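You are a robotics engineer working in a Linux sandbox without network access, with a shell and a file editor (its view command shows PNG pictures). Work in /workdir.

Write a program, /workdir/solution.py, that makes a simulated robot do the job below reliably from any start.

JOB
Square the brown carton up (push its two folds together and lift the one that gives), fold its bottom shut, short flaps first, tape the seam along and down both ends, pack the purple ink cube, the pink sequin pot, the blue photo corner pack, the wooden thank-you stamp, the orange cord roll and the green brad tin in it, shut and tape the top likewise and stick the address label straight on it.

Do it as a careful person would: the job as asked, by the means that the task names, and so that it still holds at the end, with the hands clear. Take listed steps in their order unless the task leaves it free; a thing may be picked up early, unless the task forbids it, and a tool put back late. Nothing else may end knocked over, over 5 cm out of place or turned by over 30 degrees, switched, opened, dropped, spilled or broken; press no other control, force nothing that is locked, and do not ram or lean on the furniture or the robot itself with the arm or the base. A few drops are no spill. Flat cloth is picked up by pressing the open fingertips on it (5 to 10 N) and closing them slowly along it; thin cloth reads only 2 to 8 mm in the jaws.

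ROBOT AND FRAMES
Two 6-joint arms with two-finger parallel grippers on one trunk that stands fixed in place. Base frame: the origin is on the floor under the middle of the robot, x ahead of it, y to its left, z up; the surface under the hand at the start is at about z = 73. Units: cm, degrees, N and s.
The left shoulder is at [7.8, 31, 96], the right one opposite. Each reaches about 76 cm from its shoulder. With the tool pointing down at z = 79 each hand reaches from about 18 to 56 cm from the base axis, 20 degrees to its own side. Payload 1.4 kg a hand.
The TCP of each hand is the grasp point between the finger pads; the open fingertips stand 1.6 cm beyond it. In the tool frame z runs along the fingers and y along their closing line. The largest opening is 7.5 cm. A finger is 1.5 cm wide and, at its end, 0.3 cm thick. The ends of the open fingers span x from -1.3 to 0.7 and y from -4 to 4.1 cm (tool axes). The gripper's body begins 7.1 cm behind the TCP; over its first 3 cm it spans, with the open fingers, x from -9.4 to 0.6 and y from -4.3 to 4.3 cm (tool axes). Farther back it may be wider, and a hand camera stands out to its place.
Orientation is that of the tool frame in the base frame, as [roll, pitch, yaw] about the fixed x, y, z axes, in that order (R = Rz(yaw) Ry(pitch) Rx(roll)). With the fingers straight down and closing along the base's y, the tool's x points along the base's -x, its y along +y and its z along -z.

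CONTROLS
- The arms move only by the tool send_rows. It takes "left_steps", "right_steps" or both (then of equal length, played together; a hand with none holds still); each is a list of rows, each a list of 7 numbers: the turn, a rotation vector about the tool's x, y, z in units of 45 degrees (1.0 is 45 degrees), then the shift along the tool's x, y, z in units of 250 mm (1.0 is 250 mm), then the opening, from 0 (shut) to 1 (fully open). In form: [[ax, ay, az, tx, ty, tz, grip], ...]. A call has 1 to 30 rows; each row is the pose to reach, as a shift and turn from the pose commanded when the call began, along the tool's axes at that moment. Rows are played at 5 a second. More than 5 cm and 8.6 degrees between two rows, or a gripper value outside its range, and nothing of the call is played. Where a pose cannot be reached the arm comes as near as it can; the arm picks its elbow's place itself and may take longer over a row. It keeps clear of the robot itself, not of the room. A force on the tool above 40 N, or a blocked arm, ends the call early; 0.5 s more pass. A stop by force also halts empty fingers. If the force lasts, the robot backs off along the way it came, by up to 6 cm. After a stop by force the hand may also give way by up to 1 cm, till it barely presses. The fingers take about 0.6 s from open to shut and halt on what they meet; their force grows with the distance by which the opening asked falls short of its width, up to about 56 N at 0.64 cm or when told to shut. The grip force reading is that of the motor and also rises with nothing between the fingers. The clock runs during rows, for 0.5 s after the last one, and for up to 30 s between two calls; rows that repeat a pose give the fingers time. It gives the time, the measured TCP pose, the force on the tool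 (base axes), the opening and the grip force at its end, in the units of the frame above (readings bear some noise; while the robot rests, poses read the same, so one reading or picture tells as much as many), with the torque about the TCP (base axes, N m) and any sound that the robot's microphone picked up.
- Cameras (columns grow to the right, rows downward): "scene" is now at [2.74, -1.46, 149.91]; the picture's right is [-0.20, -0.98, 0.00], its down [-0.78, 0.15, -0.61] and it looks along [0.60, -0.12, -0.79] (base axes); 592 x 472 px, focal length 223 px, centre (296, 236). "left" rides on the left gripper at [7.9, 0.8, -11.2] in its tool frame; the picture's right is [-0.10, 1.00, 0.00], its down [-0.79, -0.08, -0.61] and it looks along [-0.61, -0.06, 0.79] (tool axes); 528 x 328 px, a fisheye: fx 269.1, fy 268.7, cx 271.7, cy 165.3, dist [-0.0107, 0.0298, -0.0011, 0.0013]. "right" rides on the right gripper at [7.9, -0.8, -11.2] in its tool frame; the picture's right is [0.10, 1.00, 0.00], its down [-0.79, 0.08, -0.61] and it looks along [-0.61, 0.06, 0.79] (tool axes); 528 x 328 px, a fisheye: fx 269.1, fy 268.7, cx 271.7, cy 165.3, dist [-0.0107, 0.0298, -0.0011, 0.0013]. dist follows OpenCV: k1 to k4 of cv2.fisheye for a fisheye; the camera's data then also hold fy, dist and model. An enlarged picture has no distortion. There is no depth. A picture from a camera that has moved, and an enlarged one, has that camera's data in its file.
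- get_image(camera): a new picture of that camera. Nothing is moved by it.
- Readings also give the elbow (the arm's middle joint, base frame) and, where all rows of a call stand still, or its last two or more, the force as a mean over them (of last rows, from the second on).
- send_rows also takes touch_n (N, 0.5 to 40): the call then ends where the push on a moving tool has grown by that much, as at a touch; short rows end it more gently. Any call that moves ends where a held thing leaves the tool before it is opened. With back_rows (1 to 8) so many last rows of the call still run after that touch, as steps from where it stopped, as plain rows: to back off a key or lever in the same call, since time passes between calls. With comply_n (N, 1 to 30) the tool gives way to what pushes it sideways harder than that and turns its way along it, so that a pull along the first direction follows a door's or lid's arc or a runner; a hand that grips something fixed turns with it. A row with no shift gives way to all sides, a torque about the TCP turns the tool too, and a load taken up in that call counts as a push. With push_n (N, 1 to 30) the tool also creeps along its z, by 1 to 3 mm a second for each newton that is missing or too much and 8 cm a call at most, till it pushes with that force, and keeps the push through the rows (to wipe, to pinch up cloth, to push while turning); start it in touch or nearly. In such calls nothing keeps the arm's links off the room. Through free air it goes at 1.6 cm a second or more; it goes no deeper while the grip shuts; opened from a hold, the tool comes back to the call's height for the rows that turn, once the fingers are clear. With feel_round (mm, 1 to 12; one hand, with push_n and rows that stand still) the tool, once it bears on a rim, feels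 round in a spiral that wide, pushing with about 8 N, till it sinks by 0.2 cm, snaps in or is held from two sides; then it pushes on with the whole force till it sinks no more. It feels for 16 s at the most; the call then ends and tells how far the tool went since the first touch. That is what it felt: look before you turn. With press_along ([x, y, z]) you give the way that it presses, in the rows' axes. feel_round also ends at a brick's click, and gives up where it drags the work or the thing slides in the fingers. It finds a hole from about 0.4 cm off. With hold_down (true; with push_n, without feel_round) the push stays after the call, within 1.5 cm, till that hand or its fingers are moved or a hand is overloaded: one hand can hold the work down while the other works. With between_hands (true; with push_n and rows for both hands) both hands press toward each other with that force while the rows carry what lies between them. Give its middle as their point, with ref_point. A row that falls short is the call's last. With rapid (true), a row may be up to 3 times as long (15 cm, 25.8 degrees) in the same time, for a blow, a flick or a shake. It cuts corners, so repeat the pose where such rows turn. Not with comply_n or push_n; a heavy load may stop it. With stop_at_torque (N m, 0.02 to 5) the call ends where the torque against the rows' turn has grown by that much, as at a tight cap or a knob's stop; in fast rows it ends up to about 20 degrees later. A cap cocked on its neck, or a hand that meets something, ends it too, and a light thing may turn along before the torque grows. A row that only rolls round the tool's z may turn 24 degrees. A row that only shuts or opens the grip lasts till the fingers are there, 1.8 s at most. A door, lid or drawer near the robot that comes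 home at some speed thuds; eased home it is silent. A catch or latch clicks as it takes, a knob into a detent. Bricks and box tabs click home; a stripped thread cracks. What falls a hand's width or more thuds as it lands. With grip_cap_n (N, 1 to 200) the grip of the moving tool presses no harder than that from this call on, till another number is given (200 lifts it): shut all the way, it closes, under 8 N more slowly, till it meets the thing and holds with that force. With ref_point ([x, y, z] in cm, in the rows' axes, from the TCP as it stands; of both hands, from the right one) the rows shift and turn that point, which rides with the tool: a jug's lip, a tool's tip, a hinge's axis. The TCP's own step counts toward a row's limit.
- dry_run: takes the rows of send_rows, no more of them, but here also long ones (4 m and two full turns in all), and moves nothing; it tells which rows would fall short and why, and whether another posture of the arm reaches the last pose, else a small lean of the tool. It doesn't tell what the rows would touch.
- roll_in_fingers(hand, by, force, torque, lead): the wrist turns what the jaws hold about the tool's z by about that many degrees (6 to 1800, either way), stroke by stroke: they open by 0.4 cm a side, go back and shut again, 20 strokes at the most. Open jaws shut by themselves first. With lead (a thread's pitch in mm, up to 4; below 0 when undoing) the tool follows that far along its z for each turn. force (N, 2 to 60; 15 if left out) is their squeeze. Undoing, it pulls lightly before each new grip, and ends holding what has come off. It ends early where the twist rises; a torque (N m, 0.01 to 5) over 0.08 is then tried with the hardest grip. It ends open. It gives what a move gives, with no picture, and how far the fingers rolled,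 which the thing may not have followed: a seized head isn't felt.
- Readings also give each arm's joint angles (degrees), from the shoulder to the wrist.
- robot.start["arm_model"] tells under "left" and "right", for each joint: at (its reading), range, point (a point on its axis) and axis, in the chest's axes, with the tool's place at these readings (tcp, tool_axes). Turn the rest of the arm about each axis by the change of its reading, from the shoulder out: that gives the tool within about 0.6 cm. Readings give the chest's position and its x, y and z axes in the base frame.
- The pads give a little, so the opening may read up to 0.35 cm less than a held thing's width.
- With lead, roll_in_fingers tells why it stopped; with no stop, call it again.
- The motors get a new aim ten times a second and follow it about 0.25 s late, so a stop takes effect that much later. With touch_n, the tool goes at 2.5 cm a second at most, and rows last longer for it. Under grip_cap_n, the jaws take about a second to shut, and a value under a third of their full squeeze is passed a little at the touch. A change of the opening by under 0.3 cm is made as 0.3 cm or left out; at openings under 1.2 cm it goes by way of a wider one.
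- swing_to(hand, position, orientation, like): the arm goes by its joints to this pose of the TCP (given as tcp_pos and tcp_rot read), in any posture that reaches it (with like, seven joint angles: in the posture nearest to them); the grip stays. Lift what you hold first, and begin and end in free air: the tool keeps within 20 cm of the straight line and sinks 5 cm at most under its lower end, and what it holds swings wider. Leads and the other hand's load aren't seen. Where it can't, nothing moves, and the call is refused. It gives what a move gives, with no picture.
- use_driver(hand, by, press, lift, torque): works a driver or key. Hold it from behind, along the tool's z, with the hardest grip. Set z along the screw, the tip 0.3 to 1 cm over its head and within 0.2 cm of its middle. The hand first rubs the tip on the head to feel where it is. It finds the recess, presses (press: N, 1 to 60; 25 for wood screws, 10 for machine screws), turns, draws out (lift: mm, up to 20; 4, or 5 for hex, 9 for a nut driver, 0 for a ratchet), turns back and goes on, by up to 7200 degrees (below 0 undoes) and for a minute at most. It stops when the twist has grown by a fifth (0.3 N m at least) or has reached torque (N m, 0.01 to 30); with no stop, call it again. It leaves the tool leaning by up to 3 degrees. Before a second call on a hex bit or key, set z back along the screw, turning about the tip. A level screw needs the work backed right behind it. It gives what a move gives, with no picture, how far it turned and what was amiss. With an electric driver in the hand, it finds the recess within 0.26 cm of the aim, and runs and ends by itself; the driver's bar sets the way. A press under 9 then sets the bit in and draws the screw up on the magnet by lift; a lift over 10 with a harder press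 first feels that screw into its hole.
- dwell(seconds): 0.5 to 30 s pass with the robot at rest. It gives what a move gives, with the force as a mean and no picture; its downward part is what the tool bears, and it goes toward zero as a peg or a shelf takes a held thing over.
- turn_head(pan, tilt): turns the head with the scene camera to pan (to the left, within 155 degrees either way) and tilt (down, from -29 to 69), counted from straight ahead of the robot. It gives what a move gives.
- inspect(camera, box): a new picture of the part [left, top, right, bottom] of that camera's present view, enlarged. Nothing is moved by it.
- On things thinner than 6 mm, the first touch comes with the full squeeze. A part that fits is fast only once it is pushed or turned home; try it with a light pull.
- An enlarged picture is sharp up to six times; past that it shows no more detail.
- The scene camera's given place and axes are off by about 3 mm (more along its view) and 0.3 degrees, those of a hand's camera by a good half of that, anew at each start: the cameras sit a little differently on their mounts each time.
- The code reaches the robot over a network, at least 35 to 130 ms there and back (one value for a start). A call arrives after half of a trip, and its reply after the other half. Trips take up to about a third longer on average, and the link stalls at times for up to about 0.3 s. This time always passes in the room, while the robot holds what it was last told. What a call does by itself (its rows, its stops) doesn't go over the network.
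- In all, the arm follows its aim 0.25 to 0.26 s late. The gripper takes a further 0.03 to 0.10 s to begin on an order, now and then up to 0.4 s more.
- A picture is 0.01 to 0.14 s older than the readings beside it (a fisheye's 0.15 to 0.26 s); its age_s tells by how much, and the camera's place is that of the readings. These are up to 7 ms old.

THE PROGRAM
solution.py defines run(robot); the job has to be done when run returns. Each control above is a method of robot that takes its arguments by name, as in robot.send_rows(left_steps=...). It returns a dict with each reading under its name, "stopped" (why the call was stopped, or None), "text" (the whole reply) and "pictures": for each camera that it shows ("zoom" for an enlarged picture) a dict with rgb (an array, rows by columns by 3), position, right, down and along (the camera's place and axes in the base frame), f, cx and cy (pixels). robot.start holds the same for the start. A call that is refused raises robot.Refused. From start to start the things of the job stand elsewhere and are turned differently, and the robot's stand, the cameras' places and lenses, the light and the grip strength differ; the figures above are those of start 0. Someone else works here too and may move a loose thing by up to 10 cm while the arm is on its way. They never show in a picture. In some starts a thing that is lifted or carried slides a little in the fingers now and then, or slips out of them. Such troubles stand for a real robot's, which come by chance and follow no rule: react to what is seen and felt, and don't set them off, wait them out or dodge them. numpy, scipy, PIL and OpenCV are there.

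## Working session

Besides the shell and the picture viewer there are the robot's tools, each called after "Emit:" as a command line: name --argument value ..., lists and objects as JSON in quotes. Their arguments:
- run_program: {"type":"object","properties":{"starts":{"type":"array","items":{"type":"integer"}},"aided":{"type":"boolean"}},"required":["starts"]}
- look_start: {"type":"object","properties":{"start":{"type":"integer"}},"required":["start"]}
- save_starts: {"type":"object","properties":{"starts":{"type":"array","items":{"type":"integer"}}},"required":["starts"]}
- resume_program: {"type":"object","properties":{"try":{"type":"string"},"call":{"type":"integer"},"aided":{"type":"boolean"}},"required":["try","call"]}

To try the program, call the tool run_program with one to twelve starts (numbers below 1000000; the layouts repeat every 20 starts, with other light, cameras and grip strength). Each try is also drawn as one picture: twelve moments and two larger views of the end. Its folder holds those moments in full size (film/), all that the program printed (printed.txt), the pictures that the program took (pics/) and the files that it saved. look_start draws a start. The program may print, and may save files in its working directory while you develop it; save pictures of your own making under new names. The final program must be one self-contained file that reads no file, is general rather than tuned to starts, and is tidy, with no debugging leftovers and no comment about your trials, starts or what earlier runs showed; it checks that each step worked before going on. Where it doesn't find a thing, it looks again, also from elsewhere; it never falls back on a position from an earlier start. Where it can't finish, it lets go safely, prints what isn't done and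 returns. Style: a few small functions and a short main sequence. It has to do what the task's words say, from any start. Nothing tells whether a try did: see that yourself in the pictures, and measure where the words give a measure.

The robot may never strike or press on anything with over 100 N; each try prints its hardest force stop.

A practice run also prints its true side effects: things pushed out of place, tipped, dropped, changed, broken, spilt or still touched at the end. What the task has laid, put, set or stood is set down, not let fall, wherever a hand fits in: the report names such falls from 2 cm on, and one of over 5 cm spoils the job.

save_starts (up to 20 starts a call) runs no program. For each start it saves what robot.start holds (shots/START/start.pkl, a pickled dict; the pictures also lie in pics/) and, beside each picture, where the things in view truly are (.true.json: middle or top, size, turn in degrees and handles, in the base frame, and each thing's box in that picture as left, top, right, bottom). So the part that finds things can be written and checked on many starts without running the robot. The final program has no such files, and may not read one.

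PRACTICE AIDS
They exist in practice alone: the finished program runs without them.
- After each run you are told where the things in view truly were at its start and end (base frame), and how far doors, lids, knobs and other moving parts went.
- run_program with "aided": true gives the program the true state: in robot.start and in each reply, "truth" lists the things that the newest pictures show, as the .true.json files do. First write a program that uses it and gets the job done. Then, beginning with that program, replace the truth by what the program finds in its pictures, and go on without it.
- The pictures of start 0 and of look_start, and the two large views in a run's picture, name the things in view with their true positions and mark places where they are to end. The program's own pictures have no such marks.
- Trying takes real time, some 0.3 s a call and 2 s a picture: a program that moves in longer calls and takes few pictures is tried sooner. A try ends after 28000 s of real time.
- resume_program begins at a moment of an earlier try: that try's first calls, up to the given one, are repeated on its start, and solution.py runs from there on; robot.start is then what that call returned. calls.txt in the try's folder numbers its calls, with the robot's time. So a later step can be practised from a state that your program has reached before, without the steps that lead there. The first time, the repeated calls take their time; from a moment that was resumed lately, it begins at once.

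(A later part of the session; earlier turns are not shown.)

View /workdir/pics/all0.png

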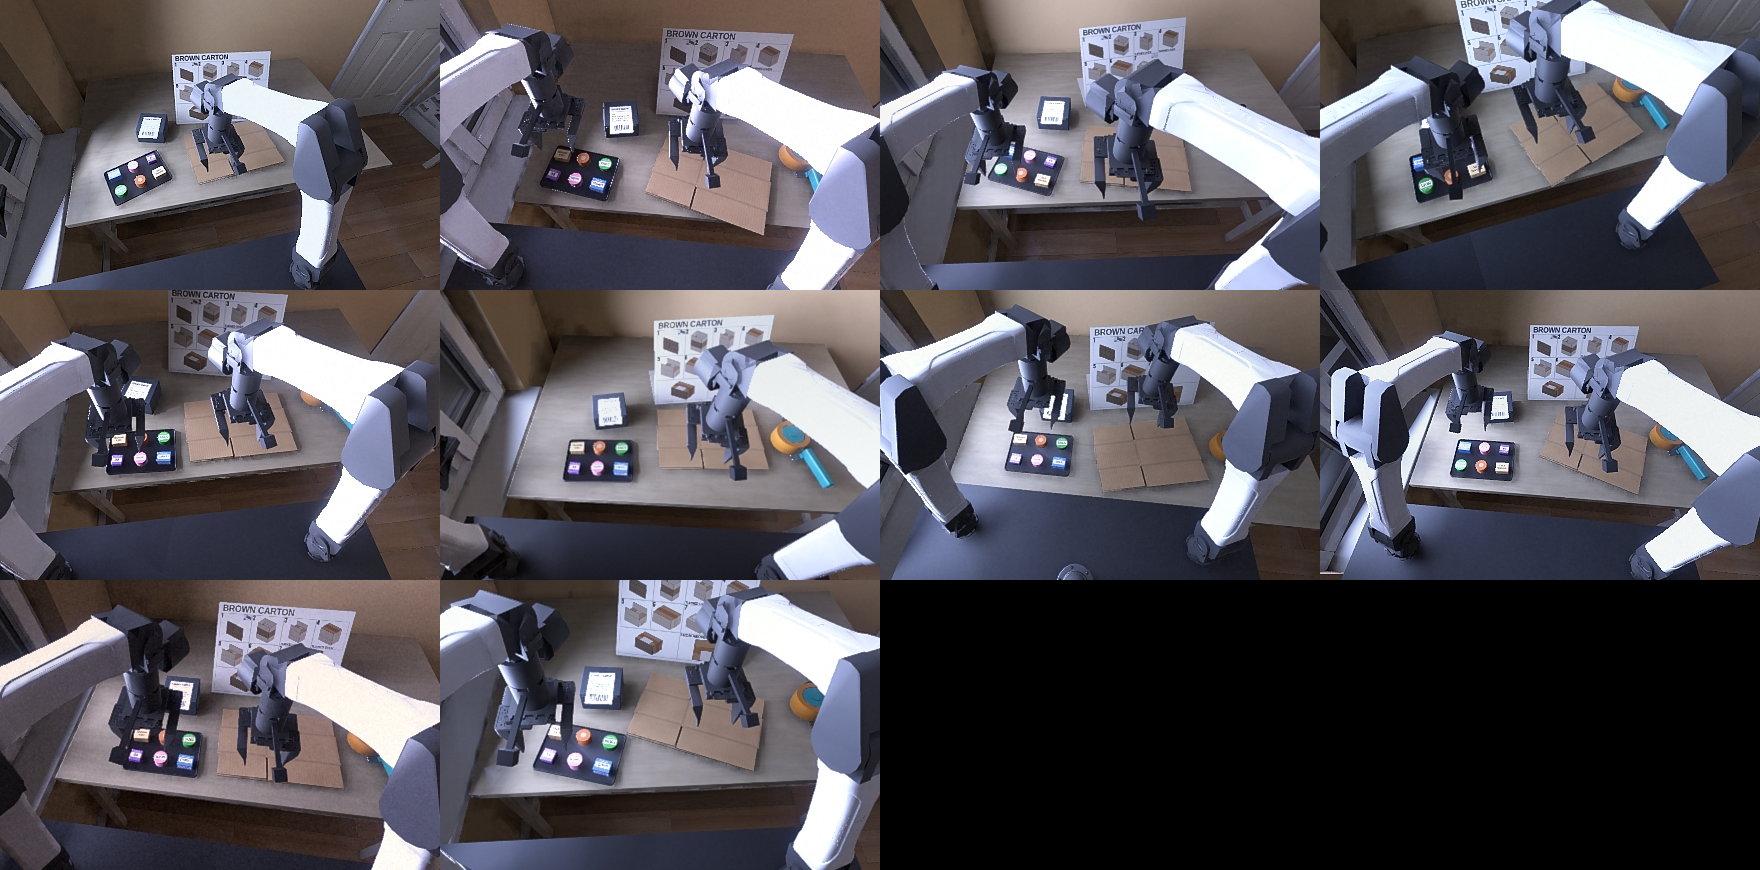

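View /workdir/pics/all1.png

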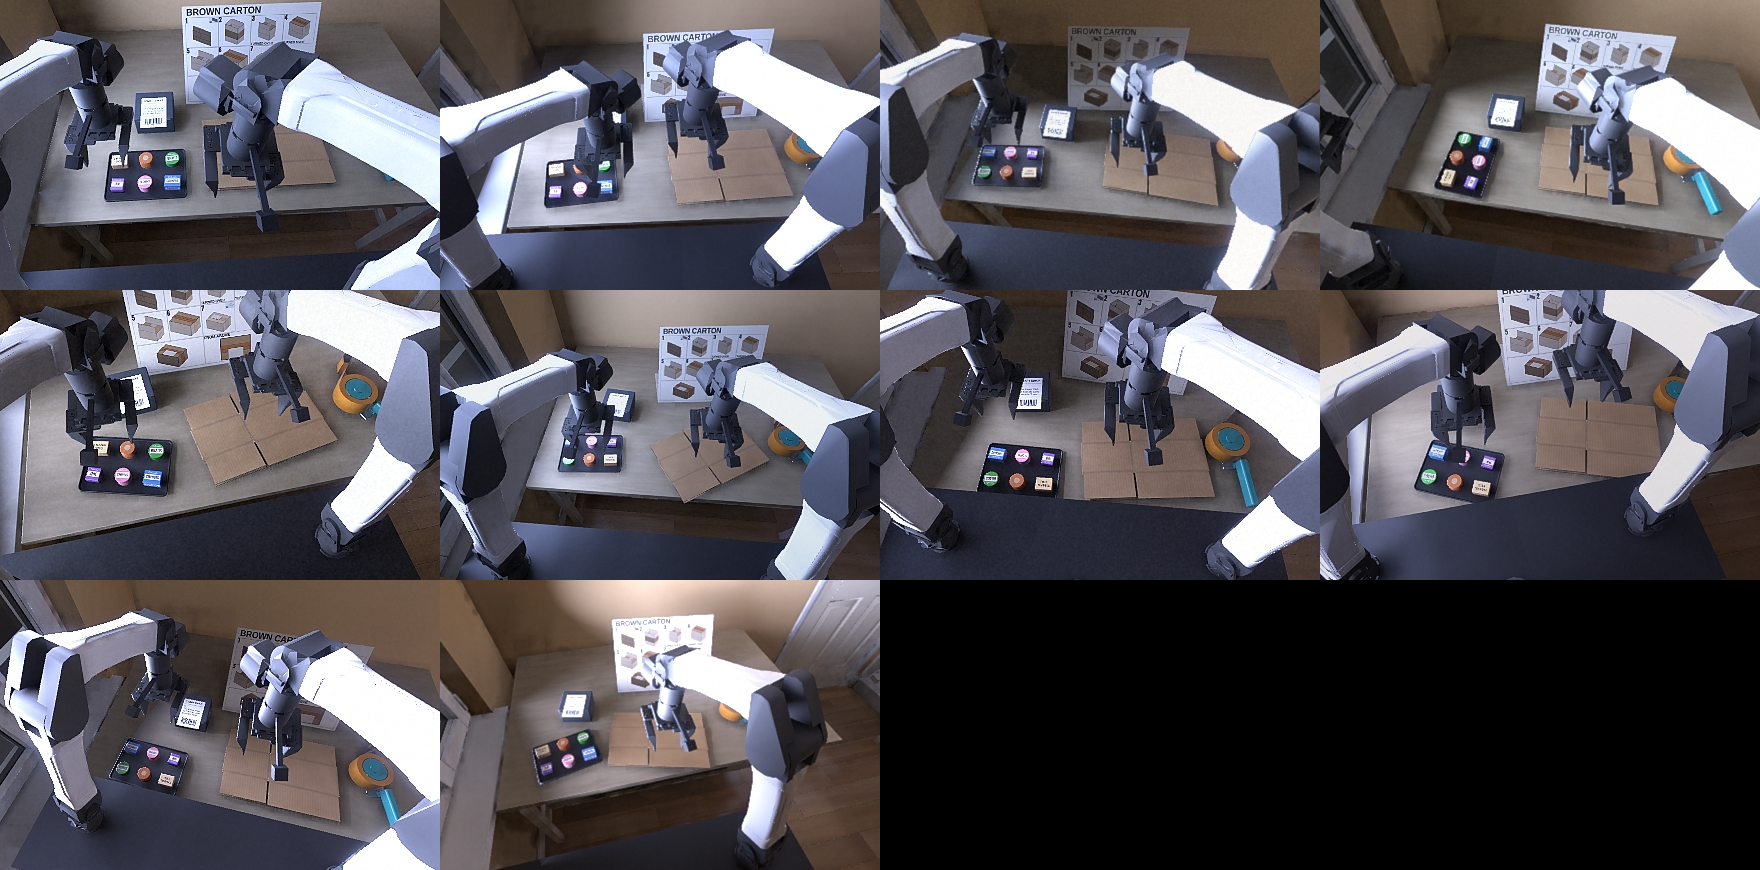

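```bash
cd /workdir; cat > lib0.py <<'EOF'
import numpy as np, json
from scipy.spatial.transform import Rotation as Rot, Slerp
from PIL import Image
def Rm(rpy): return Rot.from_euler('xyz', rpy, degrees=True).as_matrix()
def rpy(R): return Rot.from_matrix(R).as_euler('xyz', degrees=True)
EOF
cat > solution.py <<'EOF'
import numpy as np, json
from PIL import Image
def run(robot):
    s=robot.start
    print(json.dumps(s.get('truth'))[:3000])
    r=robot.swing_to(hand='left',position=[20,45,100],orientation=[180,0,-150])
    print(r['text'])
    r=robot.swing_to(hand='right',position=[18,-55,105],orientation=[180,0,130])
    print(r['text'])
    r=robot.get_image(camera='scene')
    print(r['text']); print(json.dumps(r.get('truth')))
    p=r['pictures']['scene']
    def proj(P):
        d=np.array(P)-p['position']; z=d@p['along']
        return p['cx']+p['f']*(d@p['right'])/z, p['cy']+p['f']*(d@p['down'])/z
    for P,h in [([68,-15,85],70),([68,-5,90],35),([68,-25,90],35),([66,-5,78],35),([66,-25,78],35),([45,-48,75],60),([60,9,78],30),([44,11,75],50),([50,-20,74],80)]:
        u,v=proj(P)
        r=robot.inspect(camera='scene',box=[int(u-h),int(v-h),int(u+h),int(v+h)])
        z=r['pictures']['zoom']; print({k:(v if k!='rgb' else v.shape) for k,v in z.items()})
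EOF
```

```text
(no output)
```

Emit:
run_program --starts '[10]' --aided true

```text
start 10: the program crashed; ended at 2 s after 2 calls; force stops 0; side effects: none; picture: runs/003_start10/film.png
truly, at the start (base frame, cm): brown carton middle [50.5, -16.5, 73.2], turned -90.0 degrees; purple ink cube middle [40.2, 19.1, 74.6], turned -94.0 degrees; brown carton inside top [46.0, -16.5, 80.8], turned -90.0 degrees; pink sequin pot middle [40.2, 11.5, 74.8], turned -89.0 degrees; blue photo corner pack middle [40.2, 3.9, 74.7], turned -93.0 degrees; wooden thank-you stamp middle [47.8, 19.1, 74.7], turned -88.0 degrees; orange cord roll middle [47.8, 11.5, 74.9], turned -92.0 degrees; green brad tin middle [47.8, 3.9, 74.5], turned -87.0 degrees; address label middle [61.4, 9.0, 80.5], turned -90.0 degrees; supplies tray middle [44.0, 11.5, 73.5], turned -90.0 degrees; brown carton left bottom flap middle [42.0, -13.0, 73.8], turned to 0.0 degrees (shut 90.0, open 0.0); brown carton front bottom flap middle [41.6, -16.5, 73.2], turned to 0.0 degrees (shut 90.0, open 0.0); label feeder middle [64.0, 9.0, 76.7], turned -90.0 degrees; brown carton left wall middle [50.5, -13.0, 73.8], turned to 2.0 degrees (shut 90.0, open 0.0); brown carton back bottom flap middle [41.6, -31.5, 74.1], turned to 0.0 degrees (shut 90.0, open 0.0); window handle middle [44.4, 52.9, 110.7], turned to 0.0 degrees (shut 0.0, open 90.0)
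truly, at the end (base frame, cm): brown carton middle [50.5, -16.5, 73.2], turned -90.0 degrees; purple ink cube middle [40.2, 19.1, 74.6], turned -94.0 degrees; brown carton inside top [46.0, -16.5, 80.8], turned -90.0 degrees; pink sequin pot middle [40.2, 11.5, 74.8], turned -89.0 degrees; blue photo corner pack middle [40.2, 3.9, 74.7], turned -93.0 degrees; wooden thank-you stamp middle [47.8, 19.1, 74.7], turned -88.0 degrees; orange cord roll middle [47.8, 11.5, 74.9], turned -92.0 degrees; green brad tin middle [47.8, 3.9, 74.5], turned -87.0 degrees; address label middle [61.4, 9.0, 80.5], turned -90.0 degrees; window handle middle [44.4, 52.9, 110.7], turned to 0.0 degrees (shut 0.0, open 90.0); brown carton left bottom flap middle [42.0, -13.0, 73.8], turned to 0.0 degrees (shut 90.0, open 0.0); brown carton front bottom flap middle [41.6, -16.5, 73.2], turned to 0.0 degrees (shut 90.0, open 0.0); brown carton left wall middle [50.5, -13.0, 73.8], turned to 2.0 degrees (shut 90.0, open 0.0); brown carton back bottom flap middle [41.6, -31.5, 74.1], turned to 0.0 degrees (shut 90.0, open 0.0); supplies tray middle [44.0, 11.5, 73.5], turned -90.0 degrees; brown carton back wall middle [50.5, -31.5, 74.1], turned to 178.0 degrees (shut 90.0, open 0.0)
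truly, parts that move: brown carton left bottom flap turns from 90 (shut) to 0 (open) degrees: 0 at the start, 0 to 0 on the way, 0 at the end; brown carton front bottom flap turns from 90 (shut) to 0 (open) degrees: 0 at the start, 0 to 0 on the way, 0 at the end; brown carton left wall turns from 90 (shut) to 0 (open) degrees: 2 at the start, 2 to 2 on the way, 2 at the end; brown carton back bottom flap turns from 90 (shut) to 0 (open) degrees: 0 at the start, 0 to 0 on the way, 0 at the end; window handle turns from 0 (shut) to 90 (open) degrees: 0 at the start, 0 to 0 on the way, 0 at the end; brown carton back wall turns from 90 (shut) to 0 (open) degrees: 178 at the start, 178 to 178 on the way, 178 at the end
, {"name": "brown carton left bottom flap", "centre": [42.0, -13.0, 73.8], "handles": [[39.0, -15.4, 73.9]], "moves": "turns", "axis": [0.0, -1.0, 0.03], "pivot": [45.8, -13.0, 73.8], "now": 0.0, "shut_open": [90.0, 0.0]}, {"name": "brown carton front bottom flap", "centre": [41.6, -16.5, 73.2], "handles": [[38.6, -12.9, 73.2]], "moves": "turns", "axis": [0.0, 1.0, 0.0], "pivot": [45.4, -16.5, 73.2], "now": 0.0, "shut_open": [90.0, 0.0]}, {"name": "label feeder", "centre": [64.0, 9.0, 76.7], "size": [12.0, 11.8, 7.5], "yaw": -90.0, "tilt": 0, "foot_top_z": [73.0, 80.5]}, {"name": "brown carton left wall", "centre": [50.5, -13.0, 73.8], "moves": "turns", "axis": [-1.0, 0.0, 0.0], "pivot": [50.5, -20.5, 73.9], "now": 2.0, "shut_open": [90.0, 0.0]}, {"name": "brown carton back bottom flap", "centre": [41.6, -31.5, 74.1], "handles": [[38.6, -35.1, 74.1]], "moves": "turns", "axis": [0.0, -1.0, 0.0], "pivot": [45.4, -31.5, 74.1], "now": 0.0, "shut_open": [90.0, 0.0]}, {"name": "window handle", "centre": [44.4, 52.9, 110.7], "handles": [[44.4, 52.1, 106.8]], "moves":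 "turns", "axis": [0.0, -1.0, 0.0], "pivot": [44.4, 56.3, 114.8], "now": 0.0, "shut_open": [0.0, 90.0]}]
time_s: 1.5
left_tcp_pos: [20.01, 45.19, 99.94]
left_tcp_rot: [179.6, 0.1, -149.9]
left_contact_force: [1.1, 0.8, -0.3]
left_torque: [0.02, 0.01, 0.0]
left_opening: 7.5
left_grip_force: 0.1
left_joint angles: [-44.0, -5.1, 0.0, 105.0, 79.9, 90.4, -14.0]
left_elbow: [5.79, 29.8, 122.28]
right_tcp_pos: [25.04, -10.86, 101.61]
right_tcp_rot: [-179.9, -0.2, -179.8]
right_contact_force: [0.0, 0.0, 0.0]
right_torque: [0.03, 0.04, -0.03]
right_opening: 7.5
right_grip_force: 0.1
right_joint angles: [39.2, 7.3, 0.0, 88.6, 84.3, 89.9, 39.0]
right_elbow: [10.21, -26.61, 122.2]
chest position: [-0.0, -0.02, 96.02]
chest axes: [[1.0, 0.0001, 0.0], [-0.0001, 1.0, 0.0], [0.0, 0.0, 1.0]]
head pan, tilt: [-2.9, 56.1]
Traceback (most recent call last):
  File "solution.py", line 8, in run
    r=robot.swing_to(hand='right',position=[18,-55,105],orientation=[180,0,130])
Refused: it found no way there; nothing moved
```

```bash
cd /workdir; cat > kin.py <<'EOF'
import numpy as np, pickle
from scipy.spatial.transform import Rotation as Rot
def Rm(rpy): return Rot.from_euler('xyz', rpy, degrees=True).as_matrix()
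def rpy(R): return Rot.from_matrix(R).as_euler('xyz', degrees=True)
def fkall(m, q):
    R=np.eye(3); t=np.zeros(3); pts=[]; axs=[]
    for i in range(7):
        a=np.array(m['axis'][i]); p=np.array(m['point'][i])
        pts.append(R@p+t); axs.append(R@a)
        if np.linalg.norm(a)<.5: continue
        Ri=Rot.from_rotvec(a/np.linalg.norm(a)*np.radians(q[i]-m['at'][i])).as_matrix()
        t=R@(p-Ri@p)+t; R=R@Ri
    return R@np.array(m['tcp'])+t, R@np.array(m['tool_axes']).T, np.array(pts), np.array(axs)
if __name__=='__main__':
    np.set_printoptions(precision=3,suppress=True)
    for i in (0,1,10):
        s=pickle.load(open(f'shots/{i}/start.pkl','rb'))
        for h in ('left','right'):
            m=s['arm_model'][h]
            p,R,pts,axs=fkall(m,[0,0,0,90,0,90,0])
            print(h,p,'\n',R); print(np.hstack([pts,axs]))
EOF
python3 kin.py | head -60
cat > solution.py <<'EOF'
import numpy as np, json
from PIL import Image
def run(robot):
    s=robot.start
    r=robot.swing_to(hand='left',position=[20,45,100],orientation=[180,0,-150])
    r=robot.swing_to(hand='right',position=[22,-45,100],orientation=[180,0,140])
    print(r['text'])
    r=robot.get_image(camera='scene')
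    print(r['text']); print(json.dumps(r.get('truth')))
    p=r['pictures']['scene']
    def proj(P):
        d=np.array(P)-p['position']; z=d@p['along']
        return p['cx']+p['f']*(d@p['right'])/z, p['cy']+p['f']*(d@p['down'])/z
    for P,h in [([70,-15,85],70),([70,-5,90],35),([70,-25,90],35),([68,-5,78],35),([68,-25,78],35),([45,-48,75],60),([60,9,78],30),([44,11,75],50),([50,-20,74],80)]:
        u,v=proj(P)
        r=robot.inspect(camera='scene',box=[int(u-h),int(v-h),int(u+h),int(v+h)])
        z=r['pictures']['zoom']; print({k:(v if k!='rgb' else v.shape) for k,v in z.items()})
EOF
```

```text
left [56.537 30.001 28.   ] 
 [[ 0. -0.  1.]
 [ 0.  1.  0.]
 [-1.  0.  0.]]
[[ 6.    30.    -4.09   0.     0.    -1.   ]
 [ 7.996 30.    -0.    -0.     1.     0.   ]
 [ 7.996 30.    -0.     0.     0.     0.   ]
 [ 7.995 29.996 26.397 -0.     1.     0.   ]
 [32.501 29.997 32.407 -0.     1.     0.   ]
 [39.899 30.    36.357 -0.    -0.     1.   ]
 [43.431 30.001 32.403 -1.    -0.    -0.   ]]
right [ 56.526 -30.006  28.005] 
 [[ 0. -0.  1.]
 [-0.  1. -0.]
 [-1. -0.  0.]]
[[  6.    -30.     -4.09    0.      0.      1.   ]
 [  8.    -29.995  -0.      0.      1.      0.   ]
 [  8.    -29.995  -0.      0.      0.      0.   ]
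 [  7.996 -29.994  26.403   0.      1.     -0.   ]
 [ 32.5   -30.001  32.397   0.      1.     -0.   ]
 [ 39.895 -30.002  36.343   0.     -0.     -1.   ]
 [ 43.43  -29.997  32.399   1.     -0.      0.   ]]
left [56.524 30.008 28.002] 
 [[ 0. -0.  1.]
 [ 0.  1.  0.]
 [-1. -0.  0.]]
[[ 6.    30.    -4.09   0.     0.    -1.   ]
 [ 8.004 29.998 -0.    -0.     1.     0.   ]
 [ 8.004 29.998 -0.     0.     0.     0.   ]
 [ 8.002 29.999 26.403 -0.     1.    -0.   ]
 [32.495 29.998 32.399 -0.     1.    -0.   ]
 [39.898 29.999 36.352 -0.    -0.     1.   ]
 [43.425 30.006 32.406 -1.    -0.    -0.   ]]
right [ 56.53  -30.009  27.993] 
 [[-0.  0.  1.]
 [-0.  1. -0.]
 [-1. -0. -0.]]
[[  6.    -30.     -4.09    0.      0.      1.   ]
 [  8.003 -30.     -0.      0.      1.      0.   ]
 [  8.003 -30.     -0.      0.      0.      0.   ]
 [  8.    -29.998  26.399   0.      1.     -0.   ]
 [ 32.499 -30.002  32.397   0.      1.     -0.   ]
 [ 39.904 -30.003  36.354  -0.      0.     -1.   ]
 [ 43.429 -30.001  32.401   1.     -0.     -0.   ]]
left [56.528 30.    27.999] 
 [[ 0.  0.  1.]
 [-0.  1. -0.]
 [-1. -0.  0.]]
[[ 6.    30.    -4.09   0.     0.    -1.   ]
 [ 7.998 30.002  0.     0.     1.     0.   ]
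 [ 7.998 30.002  0.     0.     0.     0.   ]
 [ 8.002 29.995 26.405  0.     1.     0.   ]
 [32.505 29.997 32.397  0.     1.     0.   ]
 [39.906 30.004 36.345  0.    -0.     1.   ]
 [43.435 29.993 32.393 -1.     0.    -0.   ]]
right [ 56.528 -29.996  28.005] 
 [[ 0.  0.  1.]
 [-0.  1. -0.]
 [-1. -0.  0.]]
[[  6.    -30.     -4.09    0.      0.      1.   ]
```

Emit:
run_program --starts '[10]' --aided true

```text
start 10: the program ran to its end; ended at 5 s after 12 calls; force stops 0; side effects: none; picture: runs/004_start10/film.png
truly, at the start (base frame, cm): brown carton middle [50.5, -16.5, 73.2], turned -90.0 degrees; purple ink cube middle [40.2, 19.1, 74.6], turned -94.0 degrees; brown carton inside top [46.0, -16.5, 80.8], turned -90.0 degrees; pink sequin pot middle [40.2, 11.5, 74.8], turned -89.0 degrees; blue photo corner pack middle [40.2, 3.9, 74.7], turned -93.0 degrees; wooden thank-you stamp middle [47.8, 19.1, 74.7], turned -88.0 degrees; orange cord roll middle [47.8, 11.5, 74.9], turned -92.0 degrees; green brad tin middle [47.8, 3.9, 74.5], turned -87.0 degrees; address label middle [61.4, 9.0, 80.5], turned -90.0 degrees; supplies tray middle [44.0, 11.5, 73.5], turned -90.0 degrees; brown carton left bottom flap middle [42.0, -13.0, 73.8], turned to 0.0 degrees (shut 90.0, open 0.0); brown carton front bottom flap middle [41.6, -16.5, 73.2], turned to 0.0 degrees (shut 90.0, open 0.0); label feeder middle [64.0, 9.0, 76.7], turned -90.0 degrees; brown carton left wall middle [50.5, -13.0, 73.8], turned to 2.0 degrees (shut 90.0, open 0.0); brown carton back bottom flap middle [41.6, -31.5, 74.1], turned to 0.0 degrees (shut 90.0, open 0.0); window handle middle [44.4, 52.9, 110.7], turned to 0.0 degrees (shut 0.0, open 90.0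)
truly, at the end (base frame, cm): brown carton middle [50.5, -16.5, 73.2], turned -90.0 degrees; purple ink cube middle [40.2, 19.1, 74.6], turned -94.0 degrees; brown carton inside top [46.0, -16.5, 80.8], turned -90.0 degrees; pink sequin pot middle [40.2, 11.5, 74.8], turned -89.0 degrees; blue photo corner pack middle [40.2, 3.9, 74.7], turned -93.0 degrees; wooden thank-you stamp middle [47.8, 19.1, 74.7], turned -88.0 degrees; orange cord roll middle [47.8, 11.5, 74.9], turned -92.0 degrees; green brad tin middle [47.8, 3.9, 74.5], turned -87.0 degrees; address label middle [61.4, 9.0, 80.5], turned -90.0 degrees; window handle middle [44.4, 52.9, 110.7], turned to 0.0 degrees (shut 0.0, open 90.0); brown carton right bottom flap middle [42.0, -35.0, 73.4], turned to -0.0 degrees (shut 90.0, open 0.0); brown carton back bottom flap middle [41.6, -31.5, 74.1], turned to 0.0 degrees (shut 90.0, open 0.0); teal tape gun middle [52.0, -53.5, 75.9], turned 10.0 degrees; brown carton back wall middle [50.5, -31.5, 74.1], turned to 178.0 degrees (shut 90.0, open 0.0); brown carton front bottom flap middle [41.6, -16.5, 73.2], turned to 0.0 degrees (shut 90.0, open 0.0)
truly, parts that move: brown carton left bottom flap turns from 90 (shut) to 0 (open) degrees: 0 at the start, 0 to 0 on the way, 0 at the end; brown carton front bottom flap turns from 90 (shut) to 0 (open) degrees: 0 at the start, 0 to 0 on the way, 0 at the end; brown carton left wall turns from 90 (shut) to 0 (open) degrees: 2 at the start, 2 to 2 on the way, 2 at the end; brown carton back bottom flap turns from 90 (shut) to 0 (open) degrees: 0 at the start, 0 to 0 on the way, 0 at the end; window handle turns from 0 (shut) to 90 (open) degrees: 0 at the start, 0 to 0 on the way, 0 at the end; brown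 carton back wall turns from 90 (shut) to 0 (open) degrees: 178 at the start, 178 to 178 on the way, 178 at the end; brown carton right bottom flap turns from 90 (shut) to 0 (open) degrees: -0 at the start, -0 to -0 on the way, -0 at the end
m flap", "centre": [41.6, -16.5, 73.2], "handles": [[38.6, -12.9, 73.2]], "moves": "turns", "axis": [0.0, 1.0, 0.0], "pivot": [45.4, -16.5, 73.2], "now": 0.0, "shut_open": [90.0, 0.0]}]
{'position': array([  2.48,  -0.36, 149.42]), 'right': array([-0.0503, -0.9987,  0.    ]), 'down': array([-0.8292,  0.0418, -0.5574]), 'along': array([ 0.5567, -0.028 , -0.8302]), 'f': 999.6, 'cx': 174.6, 'cy': 465.3, 'age_s': 0.028, 'rgb': (472, 592, 3)}
{'position': array([  2.48,  -0.36, 149.42]), 'right': array([-0.0503, -0.9987,  0.    ]), 'down': array([-0.8292,  0.0417, -0.5575]), 'along': array([ 0.5567, -0.028 , -0.8302]), 'f': 1999.2, 'cx': 269.0, 'cy': 768.7, 'age_s': 0.038, 'rgb': (472, 592, 3)}
{'position': array([  2.48,  -0.36, 149.42]), 'right': array([-0.0503, -0.9987,  0.    ]), 'down': array([-0.8292,  0.0417, -0.5574]), 'along': array([ 0.5567, -0.028 , -0.8302]), 'f': 1999.2, 'cx': -182.7, 'cy': 782.2, 'age_s': 0.035, 'rgb': (472, 592, 3)}
{'position': array([  2.48,  -0.36, 149.42]), 'right': array([-0.0503, -0.9987,  0.    ]), 'down': array([-0.8292,  0.0417, -0.5574]), 'along': array([ 0.5567, -0.028 , -0.8302]), 'f': 1999.2, 'cx': 269.0, 'cy': 546.2, 'age_s': 0.032, 'rgb': (472, 592, 3)}
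{'position': array([  2.48,  -0.36, 149.42]), 'right': array([-0.0503, -0.9987,  0.    ]), 'down': array([-0.8292,  0.0417, -0.5574]), 'along': array([ 0.5567, -0.028 , -0.8302]), 'f': 1999.2, 'cx': -142.3, 'cy': 559.7, 'age_s': 0.019, 'rgb': (472, 592, 3)}
{'position': array([  2.48,  -0.36, 149.42]), 'right': array([-0.0503, -0.9987,  0.    ]), 'down': array([-0.8292,  0.0417, -0.5574]), 'along': array([ 0.5567, -0.028 , -0.8302]), 'f': 1166.2, 'cx': -313.7, 'cy': 180.9, 'age_s': 0.029, 'rgb': (472, 592, 3)}
{'position': array([  2.48,  -0.36, 149.42]), 'right': array([-0.0503, -0.9987,  0.    ]), 'down': array([-0.8292,  0.0417, -0.5574]), 'along': array([ 0.5567, -0.028 , -0.8302]), 'f': 2332.4, 'cx': 610.7, 'cy': 432.7, 'age_s': 0.039, 'rgb': (472, 592, 3)}
{'position': array([  2.48,  -0.36, 149.42]), 'right': array([-0.0502, -0.9987,  0.    ]), 'down': array([-0.8292,  0.0417, -0.5574]), 'along': array([ 0.5567, -0.028 , -0.8302]), 'f': 1399.5, 'cx': 522.6, 'cy': 113.3, 'age_s': 0.023, 'rgb': (472, 592, 3)}
{'position': array([  2.48,  -0.36, 149.42]), 'right': array([-0.0502, -0.9987,  0.    ]), 'down': array([-0.8292,  0.0417, -0.5574]), 'along': array([ 0.5567, -0.028 , -0.8302]), 'f': 874.7, 'cx': 130.8, 'cy': 218.3, 'age_s': 0.019, 'rgb': (472, 592, 3)}
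```

```bash
cd /workdir; ls runs/004_start10 runs/004_start10/*; cat runs/004_start10/calls.txt; grep -o '{"name": "teal[^}]*}' runs/004_start10/printed.txt
cat > mont.py <<'EOF'
import sys, numpy as np
from PIL import Image, ImageDraw
out=sys.argv[1]; cols=int(sys.argv[2]); sc=float(sys.argv[3]); fs=sys.argv[4:]
ims=[Image.open(f).convert('RGB') for f in fs]
ims=[i.resize((int(i.width*sc),int(i.height*sc)),Image.LANCZOS) for i in ims]
w=max(i.width for i in ims); h=max(i.height for i in ims)
rows=(len(ims)+cols-1)//cols
M=Image.new('RGB',(w*cols,h*rows))
for k,i in enumerate(ims):
    ImageDraw.Draw(i).text((3,3),fs[k].split('/')[-1][:-4],fill=(0,255,0))
    M.paste(i,(k%cols*w,k//cols*h))
M.save(out)
EOF
python3 mont.py pics/m.png 3 1 runs/004_start10/pics/*zoom*.png
```

```text
runs/004_start10/calls.txt
runs/004_start10/film.png
runs/004_start10/printed.txt
runs/004_start10/solution.py

runs/004_start10:
calls.txt
film
film.png
pics
printed.txt
solution.py

runs/004_start10/film:
00_0s.png
01_0s.png
02_0s.png
03_3s.png
04_3s.png
05_3s.png
06_3s.png
07_3s.png
08_3s.png
09_5s.png
10_5s.png
11_5s.png

runs/004_start10/pics:
000_left.json
000_left.png
000_right.json
000_right.png
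000_scene.json
000_scene.png
003_scene.json
003_scene.png
004_zoom.json
004_zoom.png
005_zoom.json
005_zoom.png
006_zoom.json
006_zoom.png
007_zoom.json
007_zoom.png
008_zoom.json
008_zoom.png
009_zoom.json
009_zoom.png
010_zoom.json
010_zoom.png
011_zoom.json
011_zoom.png
012_zoom.json
012_zoom.png
1 1.6 s swing_to
2 3.3 s swing_to
3 3.4 s get_image
4 3.5 s inspect
5 3.7 s inspect
6 3.8 s inspect
7 3.9 s inspect
8 4.0 s inspect
9 4.2 s inspect
10 4.3 s inspect
11 4.4 s inspect
12 4.5 s inspect
{"name": "teal tape gun", "centre": [52.0, -53.5, 75.9], "size": [30.7, 12.5, 5.8], "yaw": 10.0, "tilt": 0, "foot_top_z": [73.0, 78.8], "handles": [[43.1, -56.8, 75.9]]}
```

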